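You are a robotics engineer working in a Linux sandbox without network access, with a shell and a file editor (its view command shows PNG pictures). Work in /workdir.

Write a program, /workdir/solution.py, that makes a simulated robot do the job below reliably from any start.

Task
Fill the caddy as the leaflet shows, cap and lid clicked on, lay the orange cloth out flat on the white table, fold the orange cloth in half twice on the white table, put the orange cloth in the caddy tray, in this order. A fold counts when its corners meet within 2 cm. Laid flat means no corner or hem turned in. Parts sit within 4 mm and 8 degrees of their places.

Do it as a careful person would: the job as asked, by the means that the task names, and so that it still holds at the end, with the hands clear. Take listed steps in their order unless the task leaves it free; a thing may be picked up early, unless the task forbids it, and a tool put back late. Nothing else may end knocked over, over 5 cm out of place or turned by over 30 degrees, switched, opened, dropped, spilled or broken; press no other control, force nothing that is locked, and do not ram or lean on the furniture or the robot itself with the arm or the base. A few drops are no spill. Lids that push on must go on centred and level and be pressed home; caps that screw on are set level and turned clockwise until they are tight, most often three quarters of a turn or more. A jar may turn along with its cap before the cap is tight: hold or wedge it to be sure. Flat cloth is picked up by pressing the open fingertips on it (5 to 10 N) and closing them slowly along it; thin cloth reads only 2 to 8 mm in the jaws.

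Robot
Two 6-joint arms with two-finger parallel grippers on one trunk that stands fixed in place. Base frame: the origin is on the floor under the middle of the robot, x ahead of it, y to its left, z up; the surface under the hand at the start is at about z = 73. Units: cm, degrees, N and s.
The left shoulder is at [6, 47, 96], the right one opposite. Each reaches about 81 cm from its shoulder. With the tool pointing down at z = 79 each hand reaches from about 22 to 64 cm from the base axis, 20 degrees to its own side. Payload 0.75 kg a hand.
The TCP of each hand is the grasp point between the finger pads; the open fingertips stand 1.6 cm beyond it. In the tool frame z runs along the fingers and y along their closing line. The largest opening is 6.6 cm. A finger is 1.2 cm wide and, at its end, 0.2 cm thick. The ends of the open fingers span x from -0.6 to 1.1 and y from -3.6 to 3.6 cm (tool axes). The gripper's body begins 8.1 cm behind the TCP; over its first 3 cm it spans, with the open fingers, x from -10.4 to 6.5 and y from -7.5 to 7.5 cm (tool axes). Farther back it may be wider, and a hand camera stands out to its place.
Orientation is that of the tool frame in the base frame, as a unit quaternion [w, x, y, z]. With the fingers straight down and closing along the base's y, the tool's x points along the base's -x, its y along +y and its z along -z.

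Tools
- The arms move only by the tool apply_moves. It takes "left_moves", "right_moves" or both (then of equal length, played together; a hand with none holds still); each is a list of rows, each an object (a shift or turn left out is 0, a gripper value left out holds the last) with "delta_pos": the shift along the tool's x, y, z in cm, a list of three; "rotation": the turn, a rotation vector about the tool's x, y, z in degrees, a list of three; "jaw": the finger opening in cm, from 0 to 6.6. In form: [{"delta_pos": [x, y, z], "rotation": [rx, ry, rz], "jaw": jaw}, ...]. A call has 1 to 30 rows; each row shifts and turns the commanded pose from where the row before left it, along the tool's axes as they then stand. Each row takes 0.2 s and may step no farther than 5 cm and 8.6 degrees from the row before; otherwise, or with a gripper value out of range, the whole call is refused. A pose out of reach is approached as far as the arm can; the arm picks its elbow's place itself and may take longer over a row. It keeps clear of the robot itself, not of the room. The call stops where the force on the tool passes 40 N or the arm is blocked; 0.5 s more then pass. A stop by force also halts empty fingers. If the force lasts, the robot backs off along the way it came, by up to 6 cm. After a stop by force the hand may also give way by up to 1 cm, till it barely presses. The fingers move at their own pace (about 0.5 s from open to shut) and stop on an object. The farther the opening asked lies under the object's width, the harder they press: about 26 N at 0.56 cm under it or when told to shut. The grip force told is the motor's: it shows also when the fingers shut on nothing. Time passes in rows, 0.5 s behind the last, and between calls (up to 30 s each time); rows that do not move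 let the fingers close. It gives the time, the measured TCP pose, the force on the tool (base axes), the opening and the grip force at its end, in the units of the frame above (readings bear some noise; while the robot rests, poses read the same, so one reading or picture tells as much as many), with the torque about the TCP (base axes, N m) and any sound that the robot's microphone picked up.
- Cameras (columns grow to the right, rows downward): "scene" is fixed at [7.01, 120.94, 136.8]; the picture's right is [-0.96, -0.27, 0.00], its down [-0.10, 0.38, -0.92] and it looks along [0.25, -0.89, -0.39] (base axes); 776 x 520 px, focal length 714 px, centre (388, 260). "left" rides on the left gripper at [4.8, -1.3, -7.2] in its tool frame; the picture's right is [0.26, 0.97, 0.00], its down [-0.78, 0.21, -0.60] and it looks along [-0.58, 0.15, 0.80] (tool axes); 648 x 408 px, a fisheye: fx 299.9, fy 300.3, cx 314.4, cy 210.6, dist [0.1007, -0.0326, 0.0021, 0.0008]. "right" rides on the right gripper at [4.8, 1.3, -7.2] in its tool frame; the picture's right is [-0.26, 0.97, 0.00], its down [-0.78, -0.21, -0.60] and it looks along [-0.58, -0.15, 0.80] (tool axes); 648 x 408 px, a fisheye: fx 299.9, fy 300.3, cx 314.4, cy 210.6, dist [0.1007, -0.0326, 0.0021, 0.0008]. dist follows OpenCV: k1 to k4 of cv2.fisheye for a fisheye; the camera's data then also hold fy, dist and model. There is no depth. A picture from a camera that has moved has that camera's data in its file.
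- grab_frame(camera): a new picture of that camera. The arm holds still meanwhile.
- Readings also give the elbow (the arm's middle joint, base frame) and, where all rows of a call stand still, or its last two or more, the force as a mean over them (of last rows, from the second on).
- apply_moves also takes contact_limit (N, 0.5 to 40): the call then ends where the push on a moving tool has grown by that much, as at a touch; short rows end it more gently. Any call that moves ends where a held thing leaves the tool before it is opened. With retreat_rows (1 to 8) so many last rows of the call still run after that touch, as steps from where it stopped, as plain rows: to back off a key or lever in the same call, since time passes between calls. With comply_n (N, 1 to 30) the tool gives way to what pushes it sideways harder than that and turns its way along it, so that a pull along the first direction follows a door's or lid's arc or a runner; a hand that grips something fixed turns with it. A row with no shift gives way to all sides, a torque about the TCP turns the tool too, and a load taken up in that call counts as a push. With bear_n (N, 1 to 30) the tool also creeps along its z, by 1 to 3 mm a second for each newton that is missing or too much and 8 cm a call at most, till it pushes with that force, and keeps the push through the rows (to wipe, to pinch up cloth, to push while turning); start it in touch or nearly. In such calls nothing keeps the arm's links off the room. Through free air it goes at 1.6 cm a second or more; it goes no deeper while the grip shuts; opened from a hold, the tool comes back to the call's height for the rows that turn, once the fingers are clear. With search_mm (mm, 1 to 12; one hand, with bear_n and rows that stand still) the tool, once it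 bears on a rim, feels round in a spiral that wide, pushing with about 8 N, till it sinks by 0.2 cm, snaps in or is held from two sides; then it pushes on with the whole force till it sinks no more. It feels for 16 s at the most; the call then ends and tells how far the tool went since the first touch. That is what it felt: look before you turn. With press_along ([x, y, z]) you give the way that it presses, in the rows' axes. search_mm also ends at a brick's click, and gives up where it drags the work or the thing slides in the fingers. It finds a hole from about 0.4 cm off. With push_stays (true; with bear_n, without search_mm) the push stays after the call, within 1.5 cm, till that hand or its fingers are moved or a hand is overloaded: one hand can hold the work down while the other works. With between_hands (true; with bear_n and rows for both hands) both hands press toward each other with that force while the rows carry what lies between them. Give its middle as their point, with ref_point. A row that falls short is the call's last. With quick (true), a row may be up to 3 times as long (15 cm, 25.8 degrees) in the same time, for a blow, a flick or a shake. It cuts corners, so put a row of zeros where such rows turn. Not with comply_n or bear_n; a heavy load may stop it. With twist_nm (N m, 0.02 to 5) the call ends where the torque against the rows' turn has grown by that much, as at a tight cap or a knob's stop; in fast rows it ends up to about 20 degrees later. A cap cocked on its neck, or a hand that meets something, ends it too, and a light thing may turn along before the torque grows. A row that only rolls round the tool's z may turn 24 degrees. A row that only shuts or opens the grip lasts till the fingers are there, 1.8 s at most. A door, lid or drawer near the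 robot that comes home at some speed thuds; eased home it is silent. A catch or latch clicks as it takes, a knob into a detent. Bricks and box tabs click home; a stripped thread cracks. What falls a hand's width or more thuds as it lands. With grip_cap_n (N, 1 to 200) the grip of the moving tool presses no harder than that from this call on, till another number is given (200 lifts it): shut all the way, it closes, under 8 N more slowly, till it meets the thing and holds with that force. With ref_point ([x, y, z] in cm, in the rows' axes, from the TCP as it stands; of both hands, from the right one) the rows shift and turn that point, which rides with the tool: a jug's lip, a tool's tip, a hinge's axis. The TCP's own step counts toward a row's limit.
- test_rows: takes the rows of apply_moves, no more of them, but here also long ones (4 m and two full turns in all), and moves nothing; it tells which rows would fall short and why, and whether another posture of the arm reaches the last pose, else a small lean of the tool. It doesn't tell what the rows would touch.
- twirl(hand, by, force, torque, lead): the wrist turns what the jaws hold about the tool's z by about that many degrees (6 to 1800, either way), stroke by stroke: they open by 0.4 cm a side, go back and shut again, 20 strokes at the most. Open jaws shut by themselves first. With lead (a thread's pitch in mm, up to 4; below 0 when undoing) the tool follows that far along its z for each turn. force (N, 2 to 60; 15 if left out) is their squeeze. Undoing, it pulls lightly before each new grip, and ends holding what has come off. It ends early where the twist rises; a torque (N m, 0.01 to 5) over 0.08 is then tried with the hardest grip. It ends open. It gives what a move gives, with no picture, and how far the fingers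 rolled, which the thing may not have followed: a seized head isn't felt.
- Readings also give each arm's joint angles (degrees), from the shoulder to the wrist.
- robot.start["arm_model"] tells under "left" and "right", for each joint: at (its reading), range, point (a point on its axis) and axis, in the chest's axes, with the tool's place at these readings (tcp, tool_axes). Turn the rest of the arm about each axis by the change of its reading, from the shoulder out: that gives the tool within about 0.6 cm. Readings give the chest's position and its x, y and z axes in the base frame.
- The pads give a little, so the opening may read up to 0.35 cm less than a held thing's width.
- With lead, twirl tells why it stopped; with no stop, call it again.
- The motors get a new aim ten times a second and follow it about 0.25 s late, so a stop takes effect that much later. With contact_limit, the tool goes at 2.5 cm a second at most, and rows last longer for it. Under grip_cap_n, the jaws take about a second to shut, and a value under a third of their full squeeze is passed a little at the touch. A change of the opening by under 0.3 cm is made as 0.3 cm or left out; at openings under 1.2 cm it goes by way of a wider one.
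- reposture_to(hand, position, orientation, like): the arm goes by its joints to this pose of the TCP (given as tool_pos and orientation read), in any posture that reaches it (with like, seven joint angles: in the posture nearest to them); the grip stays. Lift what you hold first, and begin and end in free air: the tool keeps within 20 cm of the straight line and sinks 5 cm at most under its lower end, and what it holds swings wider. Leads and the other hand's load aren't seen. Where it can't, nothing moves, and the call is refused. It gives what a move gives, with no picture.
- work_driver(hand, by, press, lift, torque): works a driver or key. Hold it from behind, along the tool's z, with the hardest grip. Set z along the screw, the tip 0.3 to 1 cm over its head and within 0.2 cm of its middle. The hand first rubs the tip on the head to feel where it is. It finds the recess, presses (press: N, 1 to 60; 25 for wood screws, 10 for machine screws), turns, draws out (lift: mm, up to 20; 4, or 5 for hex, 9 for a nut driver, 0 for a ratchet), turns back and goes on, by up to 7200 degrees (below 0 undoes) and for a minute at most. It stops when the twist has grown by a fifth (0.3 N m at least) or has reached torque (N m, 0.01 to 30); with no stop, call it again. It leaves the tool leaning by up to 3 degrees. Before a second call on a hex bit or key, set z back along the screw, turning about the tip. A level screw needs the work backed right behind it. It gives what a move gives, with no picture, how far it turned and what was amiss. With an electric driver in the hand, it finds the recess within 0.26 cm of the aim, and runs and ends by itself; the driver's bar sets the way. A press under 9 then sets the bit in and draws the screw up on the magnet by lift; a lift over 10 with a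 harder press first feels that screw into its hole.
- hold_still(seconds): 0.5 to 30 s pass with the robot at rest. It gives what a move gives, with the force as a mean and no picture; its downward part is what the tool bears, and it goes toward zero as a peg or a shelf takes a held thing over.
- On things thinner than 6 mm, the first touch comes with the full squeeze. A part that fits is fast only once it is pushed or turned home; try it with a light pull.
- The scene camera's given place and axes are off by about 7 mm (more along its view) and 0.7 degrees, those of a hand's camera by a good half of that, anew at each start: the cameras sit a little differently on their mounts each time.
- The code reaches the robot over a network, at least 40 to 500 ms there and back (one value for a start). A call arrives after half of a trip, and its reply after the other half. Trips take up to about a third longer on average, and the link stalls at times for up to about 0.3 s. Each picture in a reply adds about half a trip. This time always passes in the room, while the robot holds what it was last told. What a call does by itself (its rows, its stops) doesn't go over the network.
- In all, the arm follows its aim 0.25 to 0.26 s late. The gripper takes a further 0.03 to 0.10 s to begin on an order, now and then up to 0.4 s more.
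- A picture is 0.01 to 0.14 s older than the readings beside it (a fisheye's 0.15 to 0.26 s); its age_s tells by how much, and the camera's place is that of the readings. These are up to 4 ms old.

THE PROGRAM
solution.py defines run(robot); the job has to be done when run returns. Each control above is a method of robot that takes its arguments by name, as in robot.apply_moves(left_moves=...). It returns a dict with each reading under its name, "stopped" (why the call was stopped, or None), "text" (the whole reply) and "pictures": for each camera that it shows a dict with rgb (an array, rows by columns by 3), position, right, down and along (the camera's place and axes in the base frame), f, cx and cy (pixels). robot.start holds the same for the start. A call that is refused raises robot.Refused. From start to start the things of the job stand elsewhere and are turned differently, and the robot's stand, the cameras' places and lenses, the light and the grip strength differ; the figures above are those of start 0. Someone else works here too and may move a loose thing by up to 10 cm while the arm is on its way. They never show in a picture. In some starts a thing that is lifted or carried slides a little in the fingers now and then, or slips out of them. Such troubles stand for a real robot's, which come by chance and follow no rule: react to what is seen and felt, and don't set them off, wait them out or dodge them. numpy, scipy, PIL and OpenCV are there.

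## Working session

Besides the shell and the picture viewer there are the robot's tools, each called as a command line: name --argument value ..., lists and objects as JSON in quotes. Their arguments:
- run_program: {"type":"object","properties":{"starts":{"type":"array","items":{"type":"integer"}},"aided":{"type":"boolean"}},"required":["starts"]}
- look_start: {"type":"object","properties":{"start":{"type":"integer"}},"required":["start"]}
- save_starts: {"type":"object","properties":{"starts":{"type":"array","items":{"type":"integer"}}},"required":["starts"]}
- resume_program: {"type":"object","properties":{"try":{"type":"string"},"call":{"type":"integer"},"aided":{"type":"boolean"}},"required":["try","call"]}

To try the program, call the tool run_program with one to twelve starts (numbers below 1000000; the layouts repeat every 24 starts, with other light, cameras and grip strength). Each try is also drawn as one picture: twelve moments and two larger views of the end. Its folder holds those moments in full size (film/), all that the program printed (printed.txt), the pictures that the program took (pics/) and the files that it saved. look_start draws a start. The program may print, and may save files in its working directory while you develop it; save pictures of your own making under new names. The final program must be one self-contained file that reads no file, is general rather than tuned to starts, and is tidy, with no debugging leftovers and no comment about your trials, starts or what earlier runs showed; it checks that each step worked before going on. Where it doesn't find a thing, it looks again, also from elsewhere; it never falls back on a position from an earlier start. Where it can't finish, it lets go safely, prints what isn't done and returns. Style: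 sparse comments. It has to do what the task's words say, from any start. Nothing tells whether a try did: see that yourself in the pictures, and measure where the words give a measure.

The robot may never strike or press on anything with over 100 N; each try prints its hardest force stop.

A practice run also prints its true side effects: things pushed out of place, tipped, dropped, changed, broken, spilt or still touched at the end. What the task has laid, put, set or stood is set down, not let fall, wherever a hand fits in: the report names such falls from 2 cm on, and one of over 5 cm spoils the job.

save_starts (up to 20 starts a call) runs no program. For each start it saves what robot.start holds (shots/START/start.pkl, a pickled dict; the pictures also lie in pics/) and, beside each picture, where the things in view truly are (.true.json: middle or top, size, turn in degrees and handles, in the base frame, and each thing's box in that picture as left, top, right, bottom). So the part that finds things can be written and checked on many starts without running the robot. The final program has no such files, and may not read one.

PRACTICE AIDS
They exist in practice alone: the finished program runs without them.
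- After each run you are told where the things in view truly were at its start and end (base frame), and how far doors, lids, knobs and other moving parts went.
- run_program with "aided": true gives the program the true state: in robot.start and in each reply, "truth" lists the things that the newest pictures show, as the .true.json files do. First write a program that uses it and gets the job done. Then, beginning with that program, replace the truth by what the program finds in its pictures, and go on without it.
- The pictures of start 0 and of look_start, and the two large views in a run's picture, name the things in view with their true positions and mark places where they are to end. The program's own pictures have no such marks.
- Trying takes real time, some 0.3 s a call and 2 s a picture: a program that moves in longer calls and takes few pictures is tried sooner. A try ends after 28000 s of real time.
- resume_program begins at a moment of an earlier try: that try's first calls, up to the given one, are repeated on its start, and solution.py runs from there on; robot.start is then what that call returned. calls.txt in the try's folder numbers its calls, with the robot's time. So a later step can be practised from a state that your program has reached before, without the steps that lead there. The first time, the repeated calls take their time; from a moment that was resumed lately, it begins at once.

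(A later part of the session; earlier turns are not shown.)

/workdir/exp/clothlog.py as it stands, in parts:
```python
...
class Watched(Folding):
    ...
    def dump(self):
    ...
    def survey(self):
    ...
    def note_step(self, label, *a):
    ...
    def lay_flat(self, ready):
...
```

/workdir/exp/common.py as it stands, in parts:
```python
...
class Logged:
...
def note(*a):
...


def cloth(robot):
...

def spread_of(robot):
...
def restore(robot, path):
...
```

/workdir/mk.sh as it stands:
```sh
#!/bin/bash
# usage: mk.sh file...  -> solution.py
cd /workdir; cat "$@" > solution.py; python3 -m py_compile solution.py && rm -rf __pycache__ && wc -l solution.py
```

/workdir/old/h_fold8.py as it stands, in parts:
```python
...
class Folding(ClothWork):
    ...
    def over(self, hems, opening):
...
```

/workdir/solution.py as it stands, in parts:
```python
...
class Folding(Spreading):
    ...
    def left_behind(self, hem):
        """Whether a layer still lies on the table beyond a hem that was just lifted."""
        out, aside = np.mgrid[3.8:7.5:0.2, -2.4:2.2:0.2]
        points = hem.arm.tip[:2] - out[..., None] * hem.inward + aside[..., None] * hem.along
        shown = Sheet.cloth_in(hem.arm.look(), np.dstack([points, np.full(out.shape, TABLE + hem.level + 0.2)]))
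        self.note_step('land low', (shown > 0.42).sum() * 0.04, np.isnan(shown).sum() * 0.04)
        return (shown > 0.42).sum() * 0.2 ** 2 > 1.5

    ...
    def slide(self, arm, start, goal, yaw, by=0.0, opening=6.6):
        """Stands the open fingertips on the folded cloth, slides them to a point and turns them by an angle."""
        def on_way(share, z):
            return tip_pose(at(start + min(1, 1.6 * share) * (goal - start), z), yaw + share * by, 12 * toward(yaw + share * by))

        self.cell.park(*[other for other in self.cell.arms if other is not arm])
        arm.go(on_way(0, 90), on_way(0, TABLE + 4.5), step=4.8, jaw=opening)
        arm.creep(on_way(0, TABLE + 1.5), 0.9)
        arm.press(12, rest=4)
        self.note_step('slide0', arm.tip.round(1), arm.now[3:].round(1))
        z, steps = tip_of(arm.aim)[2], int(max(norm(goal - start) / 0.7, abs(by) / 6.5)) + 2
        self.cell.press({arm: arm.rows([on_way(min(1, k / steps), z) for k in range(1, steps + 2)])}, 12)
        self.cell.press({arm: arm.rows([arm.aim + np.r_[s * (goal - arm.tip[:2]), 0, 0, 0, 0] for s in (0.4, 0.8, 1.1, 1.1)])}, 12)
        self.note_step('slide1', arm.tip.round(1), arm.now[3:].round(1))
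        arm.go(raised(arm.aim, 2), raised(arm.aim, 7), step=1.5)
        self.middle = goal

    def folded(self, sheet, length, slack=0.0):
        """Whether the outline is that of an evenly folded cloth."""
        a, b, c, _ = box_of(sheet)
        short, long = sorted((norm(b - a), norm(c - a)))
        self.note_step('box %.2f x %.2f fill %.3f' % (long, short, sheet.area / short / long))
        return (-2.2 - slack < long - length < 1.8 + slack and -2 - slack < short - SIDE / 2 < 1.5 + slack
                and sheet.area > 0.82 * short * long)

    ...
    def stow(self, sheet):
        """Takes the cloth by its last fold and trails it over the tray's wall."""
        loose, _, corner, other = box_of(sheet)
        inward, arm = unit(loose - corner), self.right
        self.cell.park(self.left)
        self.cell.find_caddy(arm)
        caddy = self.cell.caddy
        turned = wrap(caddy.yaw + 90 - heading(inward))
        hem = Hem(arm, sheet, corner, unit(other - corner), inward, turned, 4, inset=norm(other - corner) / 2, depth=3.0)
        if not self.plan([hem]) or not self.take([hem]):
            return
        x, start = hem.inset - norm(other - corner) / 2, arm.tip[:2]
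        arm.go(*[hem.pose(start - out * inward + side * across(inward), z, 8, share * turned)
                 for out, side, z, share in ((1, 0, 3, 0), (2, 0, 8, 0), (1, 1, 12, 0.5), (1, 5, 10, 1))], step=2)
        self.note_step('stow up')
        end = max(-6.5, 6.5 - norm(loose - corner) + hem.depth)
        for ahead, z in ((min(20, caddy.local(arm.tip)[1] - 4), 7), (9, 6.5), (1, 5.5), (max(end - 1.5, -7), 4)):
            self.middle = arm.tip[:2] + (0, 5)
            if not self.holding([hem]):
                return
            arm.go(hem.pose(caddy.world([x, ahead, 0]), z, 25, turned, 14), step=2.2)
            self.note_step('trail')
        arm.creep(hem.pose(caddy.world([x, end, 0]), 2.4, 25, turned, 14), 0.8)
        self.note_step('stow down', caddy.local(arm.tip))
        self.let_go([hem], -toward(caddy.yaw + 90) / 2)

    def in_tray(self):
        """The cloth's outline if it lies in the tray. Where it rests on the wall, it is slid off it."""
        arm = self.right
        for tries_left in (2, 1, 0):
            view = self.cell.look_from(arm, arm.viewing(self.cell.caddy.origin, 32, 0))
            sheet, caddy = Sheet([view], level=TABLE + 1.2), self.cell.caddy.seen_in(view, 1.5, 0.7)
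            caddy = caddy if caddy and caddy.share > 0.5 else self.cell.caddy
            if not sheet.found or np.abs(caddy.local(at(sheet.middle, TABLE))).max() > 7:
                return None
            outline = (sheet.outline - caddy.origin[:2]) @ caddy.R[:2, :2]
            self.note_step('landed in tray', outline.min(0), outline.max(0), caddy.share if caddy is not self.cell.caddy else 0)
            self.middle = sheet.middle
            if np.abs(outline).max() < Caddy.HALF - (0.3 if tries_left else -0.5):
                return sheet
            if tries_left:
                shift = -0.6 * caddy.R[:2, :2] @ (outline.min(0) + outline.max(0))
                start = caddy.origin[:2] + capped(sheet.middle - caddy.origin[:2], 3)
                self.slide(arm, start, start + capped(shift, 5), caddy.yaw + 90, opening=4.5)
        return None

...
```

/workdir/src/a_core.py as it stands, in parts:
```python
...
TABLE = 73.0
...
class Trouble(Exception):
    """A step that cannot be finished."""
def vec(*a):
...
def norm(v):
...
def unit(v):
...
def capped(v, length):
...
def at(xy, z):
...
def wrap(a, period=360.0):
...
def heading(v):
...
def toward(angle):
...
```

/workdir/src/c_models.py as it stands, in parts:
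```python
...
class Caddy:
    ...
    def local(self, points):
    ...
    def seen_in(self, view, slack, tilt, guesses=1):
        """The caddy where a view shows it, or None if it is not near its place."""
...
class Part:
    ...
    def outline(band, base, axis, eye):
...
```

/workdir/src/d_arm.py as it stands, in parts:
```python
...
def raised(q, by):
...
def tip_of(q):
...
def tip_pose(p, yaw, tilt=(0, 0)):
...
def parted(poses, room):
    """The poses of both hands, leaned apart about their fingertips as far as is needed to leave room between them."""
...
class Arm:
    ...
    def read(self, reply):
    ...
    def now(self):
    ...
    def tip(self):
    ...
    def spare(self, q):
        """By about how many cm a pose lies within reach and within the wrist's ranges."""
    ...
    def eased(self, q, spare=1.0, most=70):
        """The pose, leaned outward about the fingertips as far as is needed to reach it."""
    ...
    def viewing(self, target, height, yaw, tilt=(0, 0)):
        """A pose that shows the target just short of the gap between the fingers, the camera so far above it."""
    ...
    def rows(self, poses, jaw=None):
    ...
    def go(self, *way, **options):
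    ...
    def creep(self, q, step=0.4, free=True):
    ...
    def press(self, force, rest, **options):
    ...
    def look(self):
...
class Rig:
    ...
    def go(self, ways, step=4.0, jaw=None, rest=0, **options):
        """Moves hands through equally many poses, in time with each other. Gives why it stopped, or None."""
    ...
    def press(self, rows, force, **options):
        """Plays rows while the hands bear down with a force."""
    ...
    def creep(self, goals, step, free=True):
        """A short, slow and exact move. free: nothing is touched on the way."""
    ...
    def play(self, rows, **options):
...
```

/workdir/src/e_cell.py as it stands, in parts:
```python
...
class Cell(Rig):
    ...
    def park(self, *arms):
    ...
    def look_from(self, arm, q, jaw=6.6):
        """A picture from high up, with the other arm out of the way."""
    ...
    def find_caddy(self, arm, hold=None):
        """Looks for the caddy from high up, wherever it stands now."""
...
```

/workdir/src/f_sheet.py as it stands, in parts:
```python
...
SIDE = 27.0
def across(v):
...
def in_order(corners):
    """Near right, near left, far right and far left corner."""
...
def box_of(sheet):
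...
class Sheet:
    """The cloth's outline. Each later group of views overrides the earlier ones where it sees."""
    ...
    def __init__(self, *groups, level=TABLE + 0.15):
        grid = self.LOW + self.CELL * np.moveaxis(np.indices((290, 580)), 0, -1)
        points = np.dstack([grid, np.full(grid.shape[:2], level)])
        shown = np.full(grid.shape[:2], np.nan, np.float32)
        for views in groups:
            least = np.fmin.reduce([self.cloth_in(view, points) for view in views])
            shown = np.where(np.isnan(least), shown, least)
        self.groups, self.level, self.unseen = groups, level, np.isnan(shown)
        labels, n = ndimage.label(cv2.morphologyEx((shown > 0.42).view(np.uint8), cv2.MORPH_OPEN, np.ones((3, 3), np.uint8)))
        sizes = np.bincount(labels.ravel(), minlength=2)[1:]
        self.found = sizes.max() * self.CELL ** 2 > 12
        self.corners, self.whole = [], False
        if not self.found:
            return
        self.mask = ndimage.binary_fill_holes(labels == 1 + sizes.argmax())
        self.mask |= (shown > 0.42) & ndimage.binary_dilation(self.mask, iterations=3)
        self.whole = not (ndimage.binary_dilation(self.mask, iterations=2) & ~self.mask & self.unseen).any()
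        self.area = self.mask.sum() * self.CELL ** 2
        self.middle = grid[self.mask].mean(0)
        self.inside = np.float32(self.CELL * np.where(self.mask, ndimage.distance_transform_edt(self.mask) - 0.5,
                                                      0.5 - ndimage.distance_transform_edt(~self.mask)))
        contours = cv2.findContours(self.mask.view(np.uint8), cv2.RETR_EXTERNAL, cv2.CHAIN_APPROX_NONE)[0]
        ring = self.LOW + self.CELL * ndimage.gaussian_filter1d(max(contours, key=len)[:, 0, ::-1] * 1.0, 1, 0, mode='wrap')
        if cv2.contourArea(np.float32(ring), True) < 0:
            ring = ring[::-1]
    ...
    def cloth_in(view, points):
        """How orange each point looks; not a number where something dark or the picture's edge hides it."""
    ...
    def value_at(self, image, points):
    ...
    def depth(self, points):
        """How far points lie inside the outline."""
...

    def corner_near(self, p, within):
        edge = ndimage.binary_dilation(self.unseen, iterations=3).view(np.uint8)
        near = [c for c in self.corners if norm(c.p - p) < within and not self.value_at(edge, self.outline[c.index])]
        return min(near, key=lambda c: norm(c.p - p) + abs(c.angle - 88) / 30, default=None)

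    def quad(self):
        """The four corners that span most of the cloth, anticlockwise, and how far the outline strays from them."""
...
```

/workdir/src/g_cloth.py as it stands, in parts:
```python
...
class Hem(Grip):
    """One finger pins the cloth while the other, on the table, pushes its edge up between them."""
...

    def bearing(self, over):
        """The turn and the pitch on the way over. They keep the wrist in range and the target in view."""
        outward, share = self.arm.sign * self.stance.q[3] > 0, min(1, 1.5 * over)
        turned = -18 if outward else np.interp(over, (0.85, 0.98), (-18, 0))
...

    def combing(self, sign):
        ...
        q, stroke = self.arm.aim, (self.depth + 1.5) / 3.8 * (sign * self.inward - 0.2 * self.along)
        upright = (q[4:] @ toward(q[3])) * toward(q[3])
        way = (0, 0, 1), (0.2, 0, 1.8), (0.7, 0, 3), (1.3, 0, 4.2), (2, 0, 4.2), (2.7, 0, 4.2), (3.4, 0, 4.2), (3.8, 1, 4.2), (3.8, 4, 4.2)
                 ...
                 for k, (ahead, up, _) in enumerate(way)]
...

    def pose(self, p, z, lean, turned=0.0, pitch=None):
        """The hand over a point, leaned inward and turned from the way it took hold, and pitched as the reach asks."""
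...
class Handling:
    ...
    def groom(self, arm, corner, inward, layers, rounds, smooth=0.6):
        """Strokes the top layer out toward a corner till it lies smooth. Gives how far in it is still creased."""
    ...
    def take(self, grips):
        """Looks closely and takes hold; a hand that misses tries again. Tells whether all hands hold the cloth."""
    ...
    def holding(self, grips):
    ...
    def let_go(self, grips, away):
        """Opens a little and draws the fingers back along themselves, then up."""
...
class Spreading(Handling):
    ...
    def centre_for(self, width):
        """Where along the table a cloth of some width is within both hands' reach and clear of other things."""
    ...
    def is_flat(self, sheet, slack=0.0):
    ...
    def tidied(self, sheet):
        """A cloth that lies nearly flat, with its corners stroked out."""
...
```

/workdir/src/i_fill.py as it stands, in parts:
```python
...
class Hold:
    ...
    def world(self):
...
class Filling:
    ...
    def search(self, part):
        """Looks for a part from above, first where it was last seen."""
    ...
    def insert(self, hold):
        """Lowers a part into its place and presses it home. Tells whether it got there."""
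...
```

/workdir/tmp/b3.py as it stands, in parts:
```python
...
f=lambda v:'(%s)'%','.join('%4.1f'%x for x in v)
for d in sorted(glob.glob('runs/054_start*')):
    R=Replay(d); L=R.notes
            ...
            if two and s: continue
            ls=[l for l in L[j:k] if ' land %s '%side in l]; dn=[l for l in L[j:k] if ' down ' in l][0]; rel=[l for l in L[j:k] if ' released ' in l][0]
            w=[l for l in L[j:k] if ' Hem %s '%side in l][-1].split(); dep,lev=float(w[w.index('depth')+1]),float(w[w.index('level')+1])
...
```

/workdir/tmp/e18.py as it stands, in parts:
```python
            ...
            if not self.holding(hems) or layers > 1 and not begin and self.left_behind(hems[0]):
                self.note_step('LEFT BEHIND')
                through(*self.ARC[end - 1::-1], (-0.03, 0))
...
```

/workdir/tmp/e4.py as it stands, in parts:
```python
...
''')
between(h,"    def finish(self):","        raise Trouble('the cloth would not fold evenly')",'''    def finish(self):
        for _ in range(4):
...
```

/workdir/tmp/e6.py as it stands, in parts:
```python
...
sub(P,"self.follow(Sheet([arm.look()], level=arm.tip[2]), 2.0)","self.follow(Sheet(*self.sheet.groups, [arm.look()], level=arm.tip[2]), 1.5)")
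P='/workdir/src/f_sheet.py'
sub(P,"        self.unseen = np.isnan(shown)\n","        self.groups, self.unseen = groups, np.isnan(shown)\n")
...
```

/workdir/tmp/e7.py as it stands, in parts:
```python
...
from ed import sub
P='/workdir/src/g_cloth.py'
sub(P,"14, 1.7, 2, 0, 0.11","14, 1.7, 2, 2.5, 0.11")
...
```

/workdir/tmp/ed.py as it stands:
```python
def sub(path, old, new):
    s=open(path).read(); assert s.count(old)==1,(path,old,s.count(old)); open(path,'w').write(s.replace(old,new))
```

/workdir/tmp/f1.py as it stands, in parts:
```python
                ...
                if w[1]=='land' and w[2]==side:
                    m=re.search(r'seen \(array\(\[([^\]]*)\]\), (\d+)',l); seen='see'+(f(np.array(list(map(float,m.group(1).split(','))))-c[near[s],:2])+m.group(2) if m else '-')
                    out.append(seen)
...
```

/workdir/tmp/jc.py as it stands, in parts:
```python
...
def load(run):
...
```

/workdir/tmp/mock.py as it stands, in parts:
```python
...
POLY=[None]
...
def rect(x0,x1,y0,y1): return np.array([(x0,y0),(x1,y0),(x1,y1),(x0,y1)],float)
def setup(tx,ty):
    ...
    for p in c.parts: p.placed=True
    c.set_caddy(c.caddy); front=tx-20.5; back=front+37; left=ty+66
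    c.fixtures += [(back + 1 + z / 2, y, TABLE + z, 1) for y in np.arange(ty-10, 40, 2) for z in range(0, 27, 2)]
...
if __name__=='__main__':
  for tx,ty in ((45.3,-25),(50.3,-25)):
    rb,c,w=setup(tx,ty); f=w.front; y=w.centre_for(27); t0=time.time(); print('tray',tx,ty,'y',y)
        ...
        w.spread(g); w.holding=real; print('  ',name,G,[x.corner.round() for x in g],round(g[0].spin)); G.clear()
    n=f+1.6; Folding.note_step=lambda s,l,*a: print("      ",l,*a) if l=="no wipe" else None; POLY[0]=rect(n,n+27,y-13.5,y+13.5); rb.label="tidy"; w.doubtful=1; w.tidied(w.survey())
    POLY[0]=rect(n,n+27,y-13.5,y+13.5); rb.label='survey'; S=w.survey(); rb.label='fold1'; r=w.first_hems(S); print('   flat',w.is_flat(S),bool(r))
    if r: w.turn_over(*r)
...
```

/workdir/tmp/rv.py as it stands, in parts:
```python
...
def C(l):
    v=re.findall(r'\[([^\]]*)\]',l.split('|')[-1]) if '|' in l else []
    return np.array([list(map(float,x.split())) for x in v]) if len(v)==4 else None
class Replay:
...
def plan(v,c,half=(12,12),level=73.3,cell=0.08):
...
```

```bash
cd /workdir; cat > tmp/q2.py <<'EOF'
from mock import *
rb,c,w=setup(45.3,-25)
for arm,sg in ((c.left,1),(c.right,-1)):
  for x in (31,33,35,37,39,41):
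    print(arm.side,'x',x,[(p,next((y for y in np.arange(-15,25,.5) if arm.spare(tip_pose(vec(x,sg*y,72),0,(p,0)))>1.0),None)) for p in (-8,0,8,12,16,24)])
  break
EOF
cd /workdir; python3 tmp/q2.py | sed 's/np.float64//g'; cat tmp/dev.py | head -30
```

```text
left x 31 [(-8, (-3.5)), (0, (-5.5)), (8, (-6.5)), (12, (-7.0)), (16, (-7.5)), (24, (-8.0))]
left x 33 [(-8, (-2.5)), (0, (-4.5)), (8, (-6.0)), (12, (-6.5)), (16, (-7.0)), (24, (-7.5))]
left x 35 [(-8, (-1.5)), (0, (-3.0)), (8, (-5.0)), (12, (-5.5)), (16, (-6.0)), (24, (-7.0))]
left x 37 [(-8, (0.0)), (0, (-2.0)), (8, (-4.0)), (12, (-4.5)), (16, (-5.0)), (24, (-6.0))]
left x 39 [(-8, (1.5)), (0, (-0.5)), (8, (-2.5)), (12, (-3.5)), (16, (-4.0)), (24, (-5.0))]
left x 41 [(-8, (3.5)), (0, (1.0)), (8, (-1.5)), (12, (-2.0)), (16, (-3.0)), (24, (-4.0))]
import sys,glob,json,pickle,os
sys.path.insert(0,'/workdir/tmp')
from mont import mont
for _f in sorted(glob.glob('/workdir/src/[a-z]_*.py')): exec(compile(open(_f).read(),_f,'exec'))
np.set_printoptions(precision=2,suppress=True,linewidth=170)
def pic(run,n,cam):
    c=json.load(open(f'{run}/pics/{n:03d}_{cam}.json')); c['rgb']=cv2.imread(f'{run}/pics/{n:03d}_{cam}.png')[:,:,::-1]; return c
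def log(run):
    f=open(run+'/log.pkl','rb');o=[]
    while True:
        try:o.append(pickle.load(f))
        except Exception: return o
def shots(run,cam=None):
    """(n,cam,picture,last readings,truth) for each picture of a run"""
    files=sorted(glob.glob(run+'/pics/*.png'),key=lambda f:int(os.path.basename(f).split('_')[0]));o=[];last=None
    js=[(f,json.load(open(f[:-3]+'json'))) for f in files]; k=0
    for e in log(run):
        r=e[3]
        if 'left_tool_pos' in r: last=r
        for c,p in (r.get('pictures') or {}).items():
            m=[i for i,(f,j) in enumerate(js) if f.endswith(c+'.png') and np.allclose(j['position'],p['position']) and j['age_s']==p['age_s']]
            if not m: continue
            f=js.pop(m[0])[0]
            if cam and c!=cam: continue
            o.append((int(os.path.basename(f).split('_')[0]),c,dict(p,rgb=cv2.imread(f)[:,:,::-1]),last,{t['name']:t for t in r.get('truth',[])}))
    return o
def canvas(v,sc=1.5,g=0.75):
    return cv2.resize(np.clip((v.rgb[:,:,::-1]/255.)**g*290,0,255).astype(np.uint8),None,fx=sc,fy=sc,interpolation=cv2.INTER_CUBIC)
def dots(im,px,sc=1.5,col=(0,255,0),r=1):
    for q in np.reshape(px,(-1,2)):
```

```bash
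cd /workdir; cat > src/h_fold.py <<'EOF'


# ---------------------------------------------------------------- folding it and putting it away

class Folding(Spreading):
    FOLD, TAUT, SLACK, INSET = 13.0, 12.9, 1.0, 3.6  # the fold's distance from the corners; a taut half's length

    def left_behind(self, hem):
        """Whether a layer still lies on the table beyond a hem that was just lifted."""
        out, aside = np.mgrid[3.8:7.5:0.2, -3.4:2.2:0.2]
        points = hem.arm.tip[:2] - out[..., None] * hem.inward + aside[..., None] * hem.along
        shown = Sheet.cloth_in(hem.arm.look(), np.dstack([points, np.full(out.shape, TABLE + hem.level + 0.2)]))
        self.note_step('land low', (shown > 0.42).sum() * 0.04, np.isnan(shown).sum() * 0.04)
        return (shown > 0.42).sum() * 0.2 ** 2 > 1.5

    def sighted(self, hem, target):
        """Where the corner that a hem is carried to lies now."""
        sheet = Sheet([hem.arm.look()], level=TABLE + hem.level + 0.15 * hem.layers)
        for way, other in ((hem.inward, -hem.along), (-hem.along, hem.inward)) if sheet.found else ():
            edge = sheet.edge_from(target - 3 * way - np.arange(1.5, 4, 0.25)[:, None] * other, way)
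            target = target if edge is None else target + (edge - 3) * way
        self.note_step('land %s' % hem.arm.side[0], target.round(1))
        return target

    def turn_over(self, hems, targets, out):
        """Draws hems out by a shift, then peels the cloth up till its corners come to lie on the targets.

        Gives whether they lie smooth; None if it gave up.
        """
        if not self.take(hems):
            return None
        targets, layers = [target + out for target in targets], hems[0].layers

        def poses(angle, slack, twist=0.0, risen=1.0, drawn=1.0):
            """The hands at an angle about the fold, or on their way there."""
            goals = {}
            for hem, target in zip(hems, targets):
                ahead, z = (self.TAUT - hem.depth - slack) * toward(angle)
                p = target + (hem.inset - 0.25) * hem.along + (ahead - self.FOLD) * hem.inward
                p += (1 - risen) * (hem.pin + drawn * out - p)
                lean = min(8 + risen * (7 if len(hems) > 1 else self.LEAN * (1 - angle / 90)), 5 * (p[0] - 27) if len(hems) > 1 else 90)
                goals[hem.arm] = hem.pose(p, (0.3 * layers + z) * (0.2 + 0.8 * max(risen, 0) ** 0.8), -lean, *hem.bearing(risen, twist))
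            return parted(goals, 0.7)

        def through(shares, drawn=1.0):
            way = [poses(80, 1.0, 18, risen, drawn) for risen in shares]
            self.cell.go({hem.arm: [goals[hem.arm] for goals in way] for hem in hems}, step=2.2, rest=1)
            return self.holding(hems)

        def put_back(shares):
            self.note_step('LEFT BEHIND')
            through([*shares, 0.1, 0], 0)
            self.cell.play({hem.arm: hem.combing(-1) for hem in hems})

        if layers > 1 and (not through((0, 0.15, 0.3), 0) or self.left_behind(hems[0])):
            return put_back([0.2])
        if not through((0, 0.15, 0.3, 0.6, 1)[3 * (layers > 1):]):
            return put_back([0.6, 0.3])
        for angle, slack, twist in ((45, 0.55, 8), (30, 0, 0)):
            targets = [self.sighted(hem, target) for hem, target in zip(hems, targets)]
            self.cell.creep(poses(angle, slack, twist), 1.0)
            self.note_step('over', [tip_of(q).round(1) for q in poses(angle, slack, twist).values()])
        self.cell.creep(poses(15, 0.7 * self.SLACK), 1.0)
        landing = poses(6, self.SLACK)
        for share in (0.8, 1):
            self.cell.go({arm: [raised(arm.aim, share * min(0, tip_of(q)[2] - arm.tip[2]))] for arm, q in landing.items()}, step=0.6)
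        self.note_step('down', [tip_of(q).round(1) for q in landing.values()])
        self.cell.play({hem.arm: hem.combing(1, self.SLACK) for hem in hems})
        self.note_step('released')
        self.middle = np.mean([target + SIDE / 4 * (hem.along - hem.inward) for hem, target in zip(hems, targets)], 0)
        return targets

    LEAN = 25

    def slide(self, arm, start, goal, yaw, by=0.0):
        """Stands the open fingertips on the folded cloth, slides them to a point and turns them by an angle."""
        def on_way(share, z):
            return arm.eased(tip_pose(at(start + share * (goal - start), z), yaw + share * by, 12 * toward(yaw + share * by)), 0.5)

        self.cell.park(*[other for other in self.cell.arms if other is not arm])
        arm.go(on_way(0, 90), on_way(0, TABLE + 4.5), step=4.8, jaw=6.6)
        arm.creep(on_way(0, TABLE + 1.5), 0.9)
        arm.press(12, rest=4)
        self.note_step('slide0', arm.tip.round(1), arm.now[3:].round(1))
        z, steps = tip_of(arm.aim)[2], int(max(norm(goal - start) / 0.7, abs(by) / 6.5)) + 2
        self.cell.press({arm: arm.rows([on_way(min(1, k / steps), z) for k in range(1, steps + 2)])}, 12)
        self.cell.press({arm: arm.rows([arm.aim + np.r_[s * (goal - arm.tip[:2]), 0, 0, 0, 0] for s in (0.4, 0.8, 1.1, 1.1)])}, 12)
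        self.note_step('slide1', arm.tip.round(1), arm.now[3:].round(1))
        arm.go(raised(arm.aim, 2), raised(arm.aim, 7), step=1.5)
        self.middle = goal

    def folded(self, sheet, length, slack=0.0):
        """Whether the outline is that of an evenly folded cloth."""
        a, b, c, _ = box_of(sheet)
        short, long = sorted((norm(b - a), norm(c - a)))
        self.note_step('box %.2f x %.2f fill %.3f' % (long, short, sheet.area / short / long))
        return (-2.2 - slack < long - length < 1.8 + slack and -2 - slack < short - SIDE / 2 < 1.5 + slack
                and sheet.area > 0.82 * short * long)

    def far_hems(self, sheet):
        """The far hems and the near corners of the flat cloth, if it lies well and both hands can take hold."""
        near_right, near_left, far_right, far_left = in_order(sheet.quad()[0])
        inward = unit(near_left + near_right - far_left - far_right)
        hems = [Hem(arm, sheet, corner, arm.sign * across(inward), inward, inset=2.8)
                for arm, corner in zip(self.cell.arms, (far_left, far_right))]
        for hem in hems:
            hem.facing = heading(hem.along)
        placed = abs(sheet.middle[1] - self.centre_for(SIDE)) < 5 and sheet.middle[0] < self.front + 20
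        return placed and inward[0] < -0.95 and self.plan(hems) and (hems, [near_left, near_right])

    def first_fold(self):
        hems, targets = self.lay_flat(self.far_hems)
        out = max(0.5, max(self.front + 1.5, 28) - min(target[0] for target in targets))
        corners = self.turn_over(hems, targets, -out * hems[0].inward)
        self.doubtful = corners and corners[0][0]
        smooth = corners and all(self.groom(hem.arm, corner, unit(hem.along - hem.inward), 2, 3) < 2.6
                                 for hem, corner in zip(hems, corners))
        self.note_step('FOLD1', smooth)
        return smooth

    def strip_place(self):
        """The middle of the folded cloth where the left hand can stand nearly upright at its right end."""
        x = max(self.front + 2.5, 28.5)
        y = next((y for y in np.arange(-8, 0, 0.5) if self.left.spare(tip_pose(vec(x + self.INSET, y, TABLE - 1), 0, (4, 0))) > 1), 0)
        return vec(x + SIDE / 4, max(y - 0.5, self.right_end + 5) + SIDE / 2)

    def second_fold(self):
        """Slides the folded cloth to where the left hand can turn its right end over like a page."""
        goal, depths, slides = self.strip_place(), [3.5, 4.2, 3.2, 3.8], 0
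        while depths and slides < 6:
            sheet = self.survey()
            if not self.folded(sheet, SIDE, 0.6 * bool(slides)):
                return False
            corner, target, spine, _ = box_of(sheet)
            inward, by = unit(target - corner), wrap(90 - heading(target - corner))
            hem = Hem(self.left, sheet, corner, unit(spine - corner), inward, layers=2)
            hem.facing = heading(hem.along)
            if (abs(by) < 9 + 2 * slides and target[0] > self.front and np.abs(sheet.middle - goal).max() < 4
                    and self.plan([hem]) and abs(hem.stance.pitch) + abs(hem.stance.skew) <= 12 + 4 * slides):
                short = min(1.5, self.groom(self.left, corner, unit(inward + hem.along), 2, 1, 1.0))
                hem.wanted = self.INSET + 0.4 * short, depths.pop(0) + 0.4 * short
                corners = self.turn_over([hem], [target], vec(0, 0))
                self.note_step('FOLD2', bool(corners))
                if corners:
                    return all(self.groom(self.left, corners[0] + ahead * hem.along, unit(side * hem.along - inward), 4, 3, smooth) < 2.6
                               for ahead, side, smooth in ((0, 1, 1.0), (SIDE / 2, -1, 1.7)))
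            else:
                twist = 1.25 * by + 10 * np.clip(by / 12, -1, 1) if abs(by) > 5 else 0
                self.slide(self.left, sheet.middle, goal + capped(goal - sheet.middle, 0.6), -twist / 2, twist)
                slides, self.doubtful = slides + 1, None
        return False

    def stow(self, hem, length):
        """Takes the cloth by its last fold and trails it over the tray's wall."""
        arm, inward = hem.arm, hem.inward
        self.cell.park(self.left)
        self.cell.find_caddy(arm)
        caddy = self.cell.caddy
        turned = wrap(caddy.yaw + 90 - heading(inward))
        if not self.take([hem]):
            return
        x, start = hem.inset - hem.wanted[0] + 0.5, arm.tip[:2]
        side = caddy.world([x, caddy.local(arm.tip)[1], 0])[:2] - start
        arm.go(*[hem.pose(start - out * inward + share * side, z, 8, share * (turned - hem.stance.skew))
                 for out, z, share in ((1, 3, 0), (2, 8, 0.1), (3, 10.5, 0.6), (5, 10, 1.1))], step=2)
        self.note_step('stow up')
        end, turned = max(-6.5, 6.3 - length + hem.depth), turned - hem.stance.skew
        for ahead, z in ((min(20, caddy.local(arm.tip)[1] - 4), 7), (9, 6.5), (1, 5.5), (max(end - 1, -7), 4)):
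            self.middle = arm.tip[:2] + (0, 5)
            if not self.holding([hem]):
                return
            arm.go(hem.pose(caddy.world([x, ahead, 0]), z, 25, turned, 14), step=2.2)
            self.note_step('trail')
        arm.creep(hem.pose(caddy.world([x, end, 0]), 2.4, 25, turned, 14), 0.8)
        self.note_step('stow down', caddy.local(arm.tip))
        self.let_go([hem], -toward(caddy.yaw + 90) / 2)

    def in_tray(self):
        """The cloth's outline if it lies in the tray."""
        view = self.cell.look_from(self.right, self.right.viewing(self.cell.caddy.origin, 32, 0))
        sheet, caddy = Sheet([view], level=TABLE + 1.2), self.cell.caddy.seen_in(view, 1.5, 0.7)
        caddy = caddy if caddy and caddy.share > 0.5 else self.cell.caddy
        if sheet.found:
            outline, self.middle = (sheet.outline - caddy.origin[:2]) @ caddy.R[:2, :2], sheet.middle
            self.note_step('landed in tray', outline.min(0), outline.max(0), caddy.share if caddy is not self.cell.caddy else 0)
            return sheet if np.abs(outline).max() < Caddy.HALF + 1 else None

    def put_away(self):
        for attempt in range(6):
            sheet = self.survey()
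            if not self.folded(sheet, SIDE / 2, 0.4):
                return False
            corner, loose, other, _ = box_of(sheet)
            hem = Hem(self.right, sheet, corner, unit(other - corner), unit(loose - corner), 0, 4, inset=norm(other - corner) / 2, depth=3.0)
            hem.facing = heading(hem.along)
            if self.plan([hem]) and abs(hem.stance.pitch) + abs(hem.stance.skew) <= 16 + 8 * attempt:
                self.stow(hem, norm(loose - corner))
                sheet = self.in_tray()
                if sheet:
                    return self.folded(sheet, SIDE / 2, 1.5)
            else:
                goal = vec(max(self.front + 9.5, 35), max(self.right_end + 12, 2))
                self.slide(self.left, sheet.middle, goal, 0)
        return False

    def finish(self):
        for _ in range(10):
            if self.first_fold() and self.second_fold() and self.put_away():
                return
        raise Trouble('the cloth would not fold evenly')
EOF
python3 - <<'EOF'
import sys; sys.path.insert(0,'/workdir/tmp')
from ed import sub
p='/workdir/src/g_cloth.py'
s=open(p).read()
a=s.index("    def bearing(self, over):"); b=s.index("        upright = (q[4:] @ toward(q[3]))")
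s=s[:a]+'''    def bearing(self, share, twist):
        """The turn and the pitch on the way over. The twist brings the target into the camera's view."""
        turned = twist * np.sign(across(self.along) @ self.inward) - self.stance.skew
        return share * turned, self.stance.pitch + share * (6 - self.stance.pitch)

    def combing(self, sign, more=0.0):
        """Rows that let a hem go and comb it down with one finger, inward or, with a negative sign, outward."""
        q, stroke = self.arm.aim, (self.depth + 1.5 + more) / 3.8 * (sign * self.inward - 0.2 * self.along)
'''+s[b:]
open(p,'w').write(s)
sub('/workdir/src/f_sheet.py','''    def corner_near(self, p, within):
        edge = ndimage.binary_dilation(self.unseen, iterations=3).view(np.uint8)
        near = [c for c in self.corners if norm(c.p - p) < within and not self.value_at(edge, self.outline[c.index])]
''','''    def edge_from(self, points, way):
        """How far it is from points on the cloth to its edge, going one way; None if that is not in plain view."""
        steps = np.arange(0, 7, 0.05)
        ends = steps[np.argmax(self.depth(points[:, None] + steps[:, None] * way) < 0, 1)]
        ends = ends[(ends > 0) & (self.value_at(self.unclear, points + ends[:, None] * way) == 0)]
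        return np.median(ends) if len(ends) > 2 else None

    def corner_near(self, p, within):
        near = [c for c in self.corners if norm(c.p - p) < within and not self.value_at(self.unclear, self.outline[c.index])]
''')
sub('/workdir/src/f_sheet.py','''        self.groups, self.level, self.unseen = groups, level, np.isnan(shown)
''','''        self.groups, self.level, unseen = groups, level, np.isnan(shown)
        self.unclear = ndimage.binary_dilation(unseen, iterations=3).view(np.uint8)
''')
sub('/workdir/src/f_sheet.py','~self.mask & self.unseen)','~self.mask & unseen)')
EOF
grep -n "unseen" src/*.py exp/clothlog.py
cat > tmp/b4.py <<'EOF'
from rv import *
f=lambda v:'(%s)'%','.join('%4.1f'%x for x in v)
class H: pass
for d in sorted(glob.glob('runs/054_start*')):
    R=Replay(d); L=R.notes
    for k,l in enumerate(L):
        if 'FOLD1' not in l or 'None' in l: continue
        j=max(i for i in range(k) if 'SURVEY' in L[i]); S=np.array(list(map(float,re.search(r'\[([^\]]*)\]',L[j]).group(1).split()))).reshape(4,3)
        o=np.argsort(S[:,0]); near=sorted(o[:2],key=lambda i:-S[i,1]); far=sorted(o[2:],key=lambda i:-S[i,1])
        for s,side in enumerate('lr'):
            out=[]
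            for l in [l for l in L[j:k] if ' land %s '%side in l]:
                a,v=R.view(int(l.split()[0])); c=C(l); w=[l for l in L[j:k] if ' Hem %s '%side in l][-1].split()
                h=H(); h.arm=a; a.look=lambda:v; h.level=float(w[w.index('level')+1]); h.layers=1; h.inward=unit((S[near].sum(0)-S[far].sum(0))[:2]); h.along=a.sign*across(h.inward)
                t0=np.array(list(map(float,re.search(r'target \[([^\]]*)\]',l).group(1).split())))
                F=object.__new__(Folding); t=F.sighted(h,t0); m=re.search(r'seen \(array\(\[([^\]]*)\]\), (\d+)',l)
                out.append(f(t0-c[near[s],:2])+'>'+f(t-c[near[s],:2])+' old'+(f(np.array(list(map(float,m.group(1).split(','))))-c[near[s],:2]) if m else '    -      '))
            print(d[-3:],side,*out)
EOF
python3 tmp/b4.py
```

```text
src/f_sheet.py:66:        self.groups, self.level, unseen = groups, level, np.isnan(shown)
src/f_sheet.py:67:        self.unclear = ndimage.binary_dilation(unseen, iterations=3).view(np.uint8)
src/f_sheet.py:76:        self.whole = not (ndimage.binary_dilation(self.mask, iterations=2) & ~self.mask & unseen).any()
113 l ( 1.9,-0.3)>(-0.1,-0.4) old(-0.2,-0.7) (-0.2,-0.7)>(-0.1,-0.6) old(-0.2,-0.7)
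113 r (-0.2, 0.1)>(-0.1,-0.0) old( 0.5,-0.1) ( 0.5,-0.1)>(-0.1, 0.0) old    -      
114 l (-0.2, 0.3)>(-0.2,-0.3) old( 0.1,-0.6) ( 0.1,-0.6)>(-0.1,-0.5) old( 0.1,-0.7)
114 r ( 0.2, 0.5)>( 0.4, 0.5) old    -       ( 0.2, 0.5)>( 0.3, 0.5) old    -      
115 l ( 0.1, 0.5)>(-0.4,-0.1) old( 0.2, 0.0) ( 0.1, 0.1)>(-0.5, 0.1) old    -      
115 r ( 2.8, 0.4)>( 0.3, 0.3) old( 0.2, 0.2) ( 0.4, 0.3)>( 0.3, 0.3) old( 0.2, 0.3)
116 l ( 1.2,-0.2)>(-0.0, 0.2) old(-0.1, 0.0) (-0.1, 0.0)>( 0.1, 0.3) old(-0.1, 0.1)
116 r ( 0.2, 0.3)>( 0.1,-0.1) old( 0.6,-0.1) ( 0.6,-0.1)>( 0.1,-0.1) old( 0.6, 0.0)
119 l (-0.4, 0.6)>(-1.7, 0.0) old(-1.5,-0.7) (-0.4, 0.6)>(-1.7, 0.6) old(-1.3,-0.1)
119 r ( 2.4,-0.3)>( 0.1,-0.3) old( 0.2,-0.2) ( 0.3,-0.2)>( 0.2,-0.2) old( 0.3, 0.2)
120 l ( 2.0, 0.7)>( 0.5, 0.3) old( 0.1,-0.3) ( 0.1,-0.3)>( 0.5,-0.3) old( 0.1, 0.0)
120 r (-0.6, 0.6)>(-0.2, 0.6) old    -       (-0.6, 0.6)>(-0.0, 0.5) old    -      
121 l ( 0.4,-0.3)>(-0.1, 0.5) old( 0.1, 0.5) ( 0.1, 0.5)>(-0.0, 0.5) old( 0.2, 0.5)
121 r ( 0.7,-0.5)>( 0.6,-0.3) old( 0.5, 0.0) ( 0.5, 0.0)>( 0.5,-0.3) old( 0.5, 0.0)
122 l (-0.1,-0.4)>( 0.2,-0.4) old( 0.2, 0.2) ( 0.2, 0.2)>( 0.1, 0.4) old( 0.2, 0.3)
122 r (-2.0,-0.7)>(-0.9,-0.3) old(-0.5,-0.2) (-0.5,-0.2)>(-1.0,-0.2) old(-0.7,-0.1)
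122 l ( 1.6,-0.7)>( 0.2,-0.0) old( 0.0,-0.5) ( 0.0,-0.5)>( 0.1, 0.1) old( 0.0,-0.4)
122 r (-0.1,-0.5)>(-0.6,-0.5) old(-0.4,-0.4) (-0.4,-0.4)>(-0.7,-0.4) old(-0.3,-0.2)
123 l (-1.5, 1.2)>(-0.2,-0.4) old( 0.0,-0.5) ( 0.0,-0.5)>( 0.0,-0.5) old    -      
123 r (-1.1, 0.7)>( 0.5,-0.2) old( 0.4, 0.1) ( 0.4, 0.1)>( 0.5,-0.1) old( 0.5, 0.1)
```

```bash
cd /workdir; cat > exp/n1.py <<'EOF'


import json
def variant():
    L = json.load(open('/workdir/tmp/variants.json')); v = L.pop(0); json.dump(L, open('/workdir/tmp/variants.json', 'w')); return v


def run(robot):
    robot = Logged(robot)
    import traceback
    try:
        V = variant(); note('VARIANT', V)
        c, st = restore(robot, '/workdir/runs/042_start110/state250.pkl')
        for a in c.arms: a.read(robot.start) if a.side + '_tool_pos' in robot.start else None
        w = Watched(c); vars(w).update(st['work']); vars(w).update(V); w.CAP = 1e9; w.k = 0; w.im = np.zeros((9, 9, 3), np.uint8); w.f = lambda p: (0, 0)
        w.PICS = ('down', 'released'); w.folding = 1
        w.slide(c.left, w.middle, w.strip_place() + (0.5, 0.5), -75, 118)
        ok = w.second_fold(); note('RESULT', ok)
        if V.get('stow'): note('STOW', w.put_away())
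        else: w.folded(w.survey(), 13.5)
        note('END', c.caddy.local(cloth(robot)[0]).ravel(), spread_of(robot), round(time.time() - robot.t0))
    except Exception:
        note(traceback.format_exc())
EOF
python3 - <<'EOF'
import re
s=open('/workdir/tmp/mock.py').read()
a=s.index("    POLY[0]=rect(n,n+27,y-13.5,y+13.5); rb.label='survey'; S=w.survey(); rb.label='fold1'")
s=s[:a]+'''    POLY[0]=rect(n,n+27,y-13.5,y+13.5); rb.label='survey'; S=w.survey(); rb.label='fold1'; w.tidied=lambda s:s; print('   flat',w.is_flat(S),w.first_fold(),G); G.clear()
    POLY[0]=rect(n,n+13.2,y-13.5,y+13.5); rb.label='slide'
    sl=w.slide; LB=[0]
    def slide(arm,start,goal,yaw,by=0,**k):
        lab=rb.label; rb.label='slide'; sl(arm,start,goal,yaw,by,**k); POLY[0]=POLY[0]-POLY[0].mean(0)+goal; rb.label='fold2' if lab=='slide' else lab; print('    slide',goal,round(yaw),round(by))
    w.slide=slide
    def lb(h): LB[0]+=1; return LB[0]<2
    w.left_behind=lb
    print('   ',w.second_fold(),G); G.clear(); m=POLY[0].mean(0); POLY[0]=rect(m[0]-6.7,m[0]+6.7,m[1],m[1]+13.5)
    rb.label='stow'; w.in_tray=lambda:w.survey(); print('   ',w.put_away(),G)
    print('   ',{k:np.round(v,1).tolist() for k,v in rb.worst.items()},rb.rows,round(time.time()-t0))
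'''
s=s.replace("for tx,ty in ((45.3,-25),(50.3,-25)):","for tx,ty in ((45.3,-20),(45.3,-40),(50.3,-30)):").replace('POLY[0]=rect(n,n+27,y-13.5,y+13.5); rb.label="tidy"; w.doubtful=1; w.tidied(w.survey())','pass')
s=s.replace("left=ty+66","left=min(45,ty+68)")
open('/workdir/tmp/mock.py','w').write(s)
EOF
python3 tmp/mock.py 0
```

```text
tray 45.3 -20 y 9.5
   flat True True ['Hl y-89 s0 p0', 'Hr y80 s-10 p28']
      REACH slide 90 left [ 30.  19.  76.   0.   7. -22.] -0.7
    True ['Hl y0 s0 p0', 'Hl y0 s0 p0']
    slide [35.  2.] 0 0
    True ['Hr y0 s0 p0']
    {'': [6.1, 9.0, 1.2, 9.0], 'survey': [1.1, 9.0, 7.0, 9.0], 'fold1': [0.0, -0.5, 29.1, 1.4], 'slide': [-0.7, 2.2, 31.3, 9.0], 'stow': [0.2, 2.9, 28.7, 9.0]} 1016 4
tray 45.3 -40 y 1.0
   flat True True ['Hl y-89 s0 p4', 'Hr y90 s0 p20']
    slide [35.45  8.07] 0 0
    True ['Hl y0 s0 p0', 'Hl y0 s0 p0']
    slide [35.  2.] 0 0
    True ['Hr y0 s0 p0']
    {'': [6.1, 9.0, 1.2, 9.0], 'survey': [0.8, 9.0, 17.9, 9.0], 'fold1': [0.8, -0.4, 21.5, 1.3], 'slide': [1.2, 4.6, 12.5, 9.0], 'fold2': [0.4, 2.3, 28.7, 9.0], 'stow': [0.2, 2.4, 28.7, 9.0]} 1093 4
tray 50.3 -30 y 1.0
   flat True True ['Hl y-89 s0 p28', 'Hr y80 s-10 p24']
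    slide [39.12 10.1 ] 0 0
    True ['Hl y0 s0 p0', 'Hl y0 s0 p0']
    slide [39.3  2. ] 0 0
    True ['Hr y0 s0 p0']
    {'': [6.1, 9.0, 1.2, 9.0], 'survey': [2.2, 9.0, 7.0, 9.0], 'fold1': [0.9, 2.6, 29.1, 1.3], 'slide': [0.2, 9.0, 12.6, 9.0], 'fold2': [0.4, 5.3, 29.1, 9.0], 'stow': [-0.1, 1.9, 28.7, 9.0]} 1093 4
```

```bash
cd /workdir; cat > tmp/q2.py <<'EOF'
from mock import *
rb,c,w=setup(45.3,-25)
for x,y,z in ((30,17,77),(31,19,74.4),(33,19,74.4),(35,20,74.4)):
  for lean in (0,8,15,22,30):
    print(x,y,lean,[round(c.left.spare(tip_pose(vec(x,y,z),0,(p,-lean))),1) for p in (-12,-6,0,6,12,20)])
EOF
python3 tmp/q2.py | sed 's/np.float64//g'
```

```text
30 17 0 [7.9, 6.7, 5.6, 4.6, 3.8, 3.2]
30 17 8 [6.6, 5.2, 3.9, 2.7, 1.7, 1.0]
30 17 15 [5.6, 4.2, 2.7, 1.2, -0.1, -1.0]
30 17 22 [5.0, 3.5, 1.9, 0.3, -1.4, (-4.5)]
30 17 30 [4.9, 3.5, 2.0, 0.7, -0.3, -2.7]
31 19 0 [7.1, 5.8, 4.6, 3.5, 2.7, 2.1]
31 19 8 [5.8, 4.4, 3.0, 1.6, 0.5, -0.1]
31 19 15 [5.1, 3.5, 1.9, 0.3, -1.2, -1.8]
31 19 22 [4.6, 3.1, 1.5, -0.1, -1.5, (-11.1)]
31 19 30 [4.7, 3.4, 2.1, 1.0, 0.5, -2.4]
33 19 0 [7.5, 6.2, 4.9, 3.8, 2.8, 2.1]
33 19 8 [6.3, 4.8, 3.4, 2.0, 0.7, -0.1]
33 19 15 [5.5, 4.0, 2.4, 0.7, -0.9, -2.0]
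33 19 22 [5.1, 3.5, 1.9, 0.3, -1.2, -3.7]
33 19 30 [5.1, 3.7, 2.3, 1.2, 0.5, -1.5]
35 20 0 [7.8, 6.4, 5.1, 3.9, 2.8, 2.0]
35 20 8 [6.7, 5.2, 3.7, 2.2, 0.8, -0.3]
35 20 15 [5.9, 4.3, 2.7, 1.1, -0.6, -2.3]
35 20 22 [5.5, 4.0, 2.3, 0.7, -0.8, -1.5]
35 20 30 [5.6, 4.1, 2.7, 1.5, 0.7, -0.4]
```

```bash
cd /workdir; python3 - <<'EOF'
import sys; sys.path.insert(0,'/workdir/tmp')
from ed import sub
sub('src/g_cloth.py','''self.stance.pitch + share * (6 - self.stance.pitch)''','''self.stance.pitch + share * (6 * (self.layers == 1) - self.stance.pitch)''')
EOF
python3 tmp/mock.py 0 | head -8; echo '[{"stow":1}]' > tmp/variants.json; ./mk.sh src/[a-i]_*.py exp/common.py exp/clothlog.py exp/n1.py
```

```text
tray 45.3 -20 y 9.5
   flat True True ['Hl y-89 s0 p0', 'Hr y80 s-10 p28']
    True ['Hl y0 s0 p0', 'Hl y0 s0 p0']
    slide [35.  2.] 0 0
    True ['Hr y0 s0 p0']
    {'': [6.1, 9.0, 1.2, 9.0], 'survey': [1.1, 9.0, 7.0, 9.0], 'fold1': [0.0, -0.5, 29.1, 1.4], 'slide': [1.2, 2.3, 28.5, 9.0], 'stow': [0.2, 2.9, 28.7, 9.0]} 1016 4
tray 45.3 -40 y 1.0
   flat True True ['Hl y-89 s0 p4', 'Hr y90 s0 p20']
2349 solution.py
```

resume_program --try "042_start110" --call 250 --aided true

```text
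start 110: the program ran to its end; ended at 605 s after 91 calls; force stops 0; side effects: none; picture: runs/055_start110/film.png
truly, at the start (base frame, cm): screen spray middle [31.9, -19.6, 77.8], turned -31.0 degrees; dust brush middle [31.0, -25.7, 79.1], turned -80.0 degrees; putty tin middle [28.5, -33.4, 74.8], turned 37.0 degrees; spray cap middle [34.3, -1.8, 74.5], turned -115.0 degrees; putty lid middle [29.2, -9.1, 73.6], turned 106.0 degrees; orange cloth middle [47.6, -1.9, 74.8], its own corners [[37.0, 0.9, 73.5], [41.5, -3.6, 73.1], [55.2, -8.8, 73.1], [48.1, 4.7, 74.6]], 24% lying open; white table top [56.8, 28.0, 73.0], turned -90.0 degrees; caddy tray top [45.3, -25.0, 73.6], turned -90.0 degrees; brush stand middle [31.0, -25.7, 74.2], turned -80.0 degrees; cleaning caddy middle [48.2, -25.0, 74.8], turned -90.0 degrees
truly, at the end (base frame, cm): screen spray middle [57.5, -18.7, 78.4], turned -114.0 degrees; dust brush middle [57.7, -24.7, 79.1], turned -85.0 degrees; putty tin middle [57.7, -30.5, 75.4], turned -64.0 degrees; spray cap middle [57.5, -18.7, 82.3], turned -118.0 degrees; putty lid middle [57.7, -30.5, 77.1], turned 47.0 degrees; orange cloth middle [34.2, 1.2, 73.4], its own corners [[29.9, 9.4, 73.1], [28.0, 7.7, 73.7], [28.1, 7.7, 73.8], [28.9, 8.6, 73.2]], 27% lying open; white table top [56.8, 28.0, 73.0], turned -90.0 degrees; caddy tray top [45.3, -24.8, 73.6], turned -90.0 degrees; brush stand middle [31.1, -25.8, 74.2], turned -80.0 degrees; cleaning caddy middle [48.2, -24.8, 74.8], turned -90.0 degrees
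```

```bash
cd /workdir; cut -c1-250 runs/055_start110/notes.txt
```

```text
VARIANT {'stow': 1}
254    slide0 [38.6  1.6 73. ] [-75.    3.3 -12.1] | 
256    slide1 [35.9  7.4 73.1] [43.7 10.5  6.3] | 
ROOM 24.7 -15.18 45.0
263 SURVEY 1 area 0.52 open 0.50 [30.6 21.5 73.2 23.7 -4.3 73.3 24.2 -5.2 73.6 29.9 21.1 73.3] [ 0.8  1.1 26.1 26.7 26.9 27.5]  t 89
263    box 28.21 x 13.69 fill 0.973 | 
267    slide0 [33.5  6.7 73. ] [-12.2  12.4  -2.6] | 
269    slide1 [35.8  6.4 73.1] [12.  12.8  0.7] | 
272 SURVEY 2 area 0.52 open 0.50 [30.7 21.4 73.2 25.2 -4.4 73.3 25.7 -5.2 73.5 29.8 21.  73.3] [ 1.   1.  25.8 26.4 26.5 27.1]  t 141
272    box 28.43 x 13.69 fill 0.966 | 
275    landed l 0 [25.  -5.5] True creased 0.74 | [30.7 21.4 73.2] [25.2 -4.4 73.3] [25.7 -5.2 73.5] [29.8 21.  73.3]
282   Hem l 0 corner [24.9 -5.3] off [ 0.2  1.3 -0.2] yaw -9 skew 0 pitch 0 op 5.4 depth 3.87 inset 3.96 level -0.21 margin 0.95 GAP 0.28
284    land low 0.0 2.16 L [29.8  1.6 75.1] 0.22 | [30.8 21.4 73.2] [26.4  2.6 78. ] [28.2 -0.3 76.2] [30.  21.  73.3]
286    land l [29.6 21.2] L [31.3  9.9 79.6] 0.22 | [30.9 21.6 73.2] [27.6 11.  82.2] [29.7  8.  80.7] [30.  21.1 73.3]
287    over [array([32.2, 13.7, 79.4])] L [31.8 13.4 79.1] 0.22 | 
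288    land l [29.6 20.9] L [31.8 13.4 79.1] 0.22 | [30.9 21.7 73.1] [28.3 15.8 81.3] [29.7 12.1 80.4] [30.  21.1 73.3]
289    over [array([32.5, 15.2, 77.9])] L [32.4 14.9 77.4] 0.22 | 
293    down [array([32.5, 15.3, 74.2])] L [32.7 15.  74.2] 0.22 | [30.9 21.8 73.2] [30.2 19.2 75.9] [30.1 14.5 75.7] [30.  21.1 73.3]
295    released | [30.8 24.2 73.2] [29.3 22.5 74.5] [30.2 22.  74.5] [29.9 23.5 73.2]
295    FOLD2 True | 
297    landed l 0 [29.6 20.9] False creased 5.87 | [30.8 24.2 73.2] [29.3 22.5 74.5] [30.2 22.  74.5] [29.9 23.5 73.2]
300    wipe0 [33.5 15.5] 0 0 L [36.4 12.4 73. ] 0.52 | 
305    wipe0 [31.6 18.2] 0 0 L [34.  15.3 73. ] 0.46 | 
310    wipe0 [29.6 20.9] 0 0 L [32.3 17.9 73. ] 0.55 | 
314    landed l 1 [30.8 22.4] True creased 1.74 | [31.5 23.2 73.1] [29.6 21.7 73.8] [29.8 21.8 73.8] [30.5 22.5 73.1]
317    wipe0 [30.8 22.4] 0 0 L [34.3 20.7 73. ] 0.53 | 
321    landed l 2 [31.2 22.4] True creased 1.77 | [31.8 23.1 73.1] [29.9 21.5 73.8] [30.  21.5 73.9] [30.8 22.4 73.2]
324    wipe0 [31.2 22.4] 0 0 L [32.5 18.7 73. ] 0.53 | 
328    landed l 3 [31.3 21.8] True creased 1.84 | [32.  22.4 73.1] [30.1 20.9 73.8] [30.1 20.9 73.9] [31.  21.7 73.2]
330    landed l 0 [44.  18.8] True creased 1.06 | [32.  22.4 73.1] [30.1 20.9 73.8] [30.1 20.9 73.9] [31.  21.7 73.2]
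RESULT True
332 SURVEY 3 area 0.28 open 0.27 [32.  22.4 73.1 30.1 20.9 73.8 30.1 20.9 73.9 31.  21.7 73.2] [0.1 1.2 1.3 1.4 2.5 2.5]  t 498
332    box 14.60 x 14.36 fill 0.964 | 
336    slide0 [36.2 14.8 73.2] [ 0.9 12.7  0.4] | 
338    slide1 [35.5  1.7 73.2] [ 0.5 13.6 -1.1] | 
341 SURVEY 4 area 0.27 open 0.27 [29.9  9.4 73.1 28.   7.7 73.7 28.1  7.7 73.8 28.9  8.6 73.2] [0.1 1.3 1.3 1.4 2.6 2.6]  t 559
341    box 14.53 x 14.35 fill 0.961 | 
Traceback (most recent call last):
  File "solution.py", line 2345, in run
    if V.get('stow'): note('STOW', w.put_away())
                                   ~~~~~~~~~~^^
  File "solution.py", line 1871, in put_away
    self.stow(hem, norm(loose - corner))
    ~~~~~~~~~^^^^^^^^^^^^^^^^^^^^^^^^^^^
TypeError: 'int' object is not callable
```

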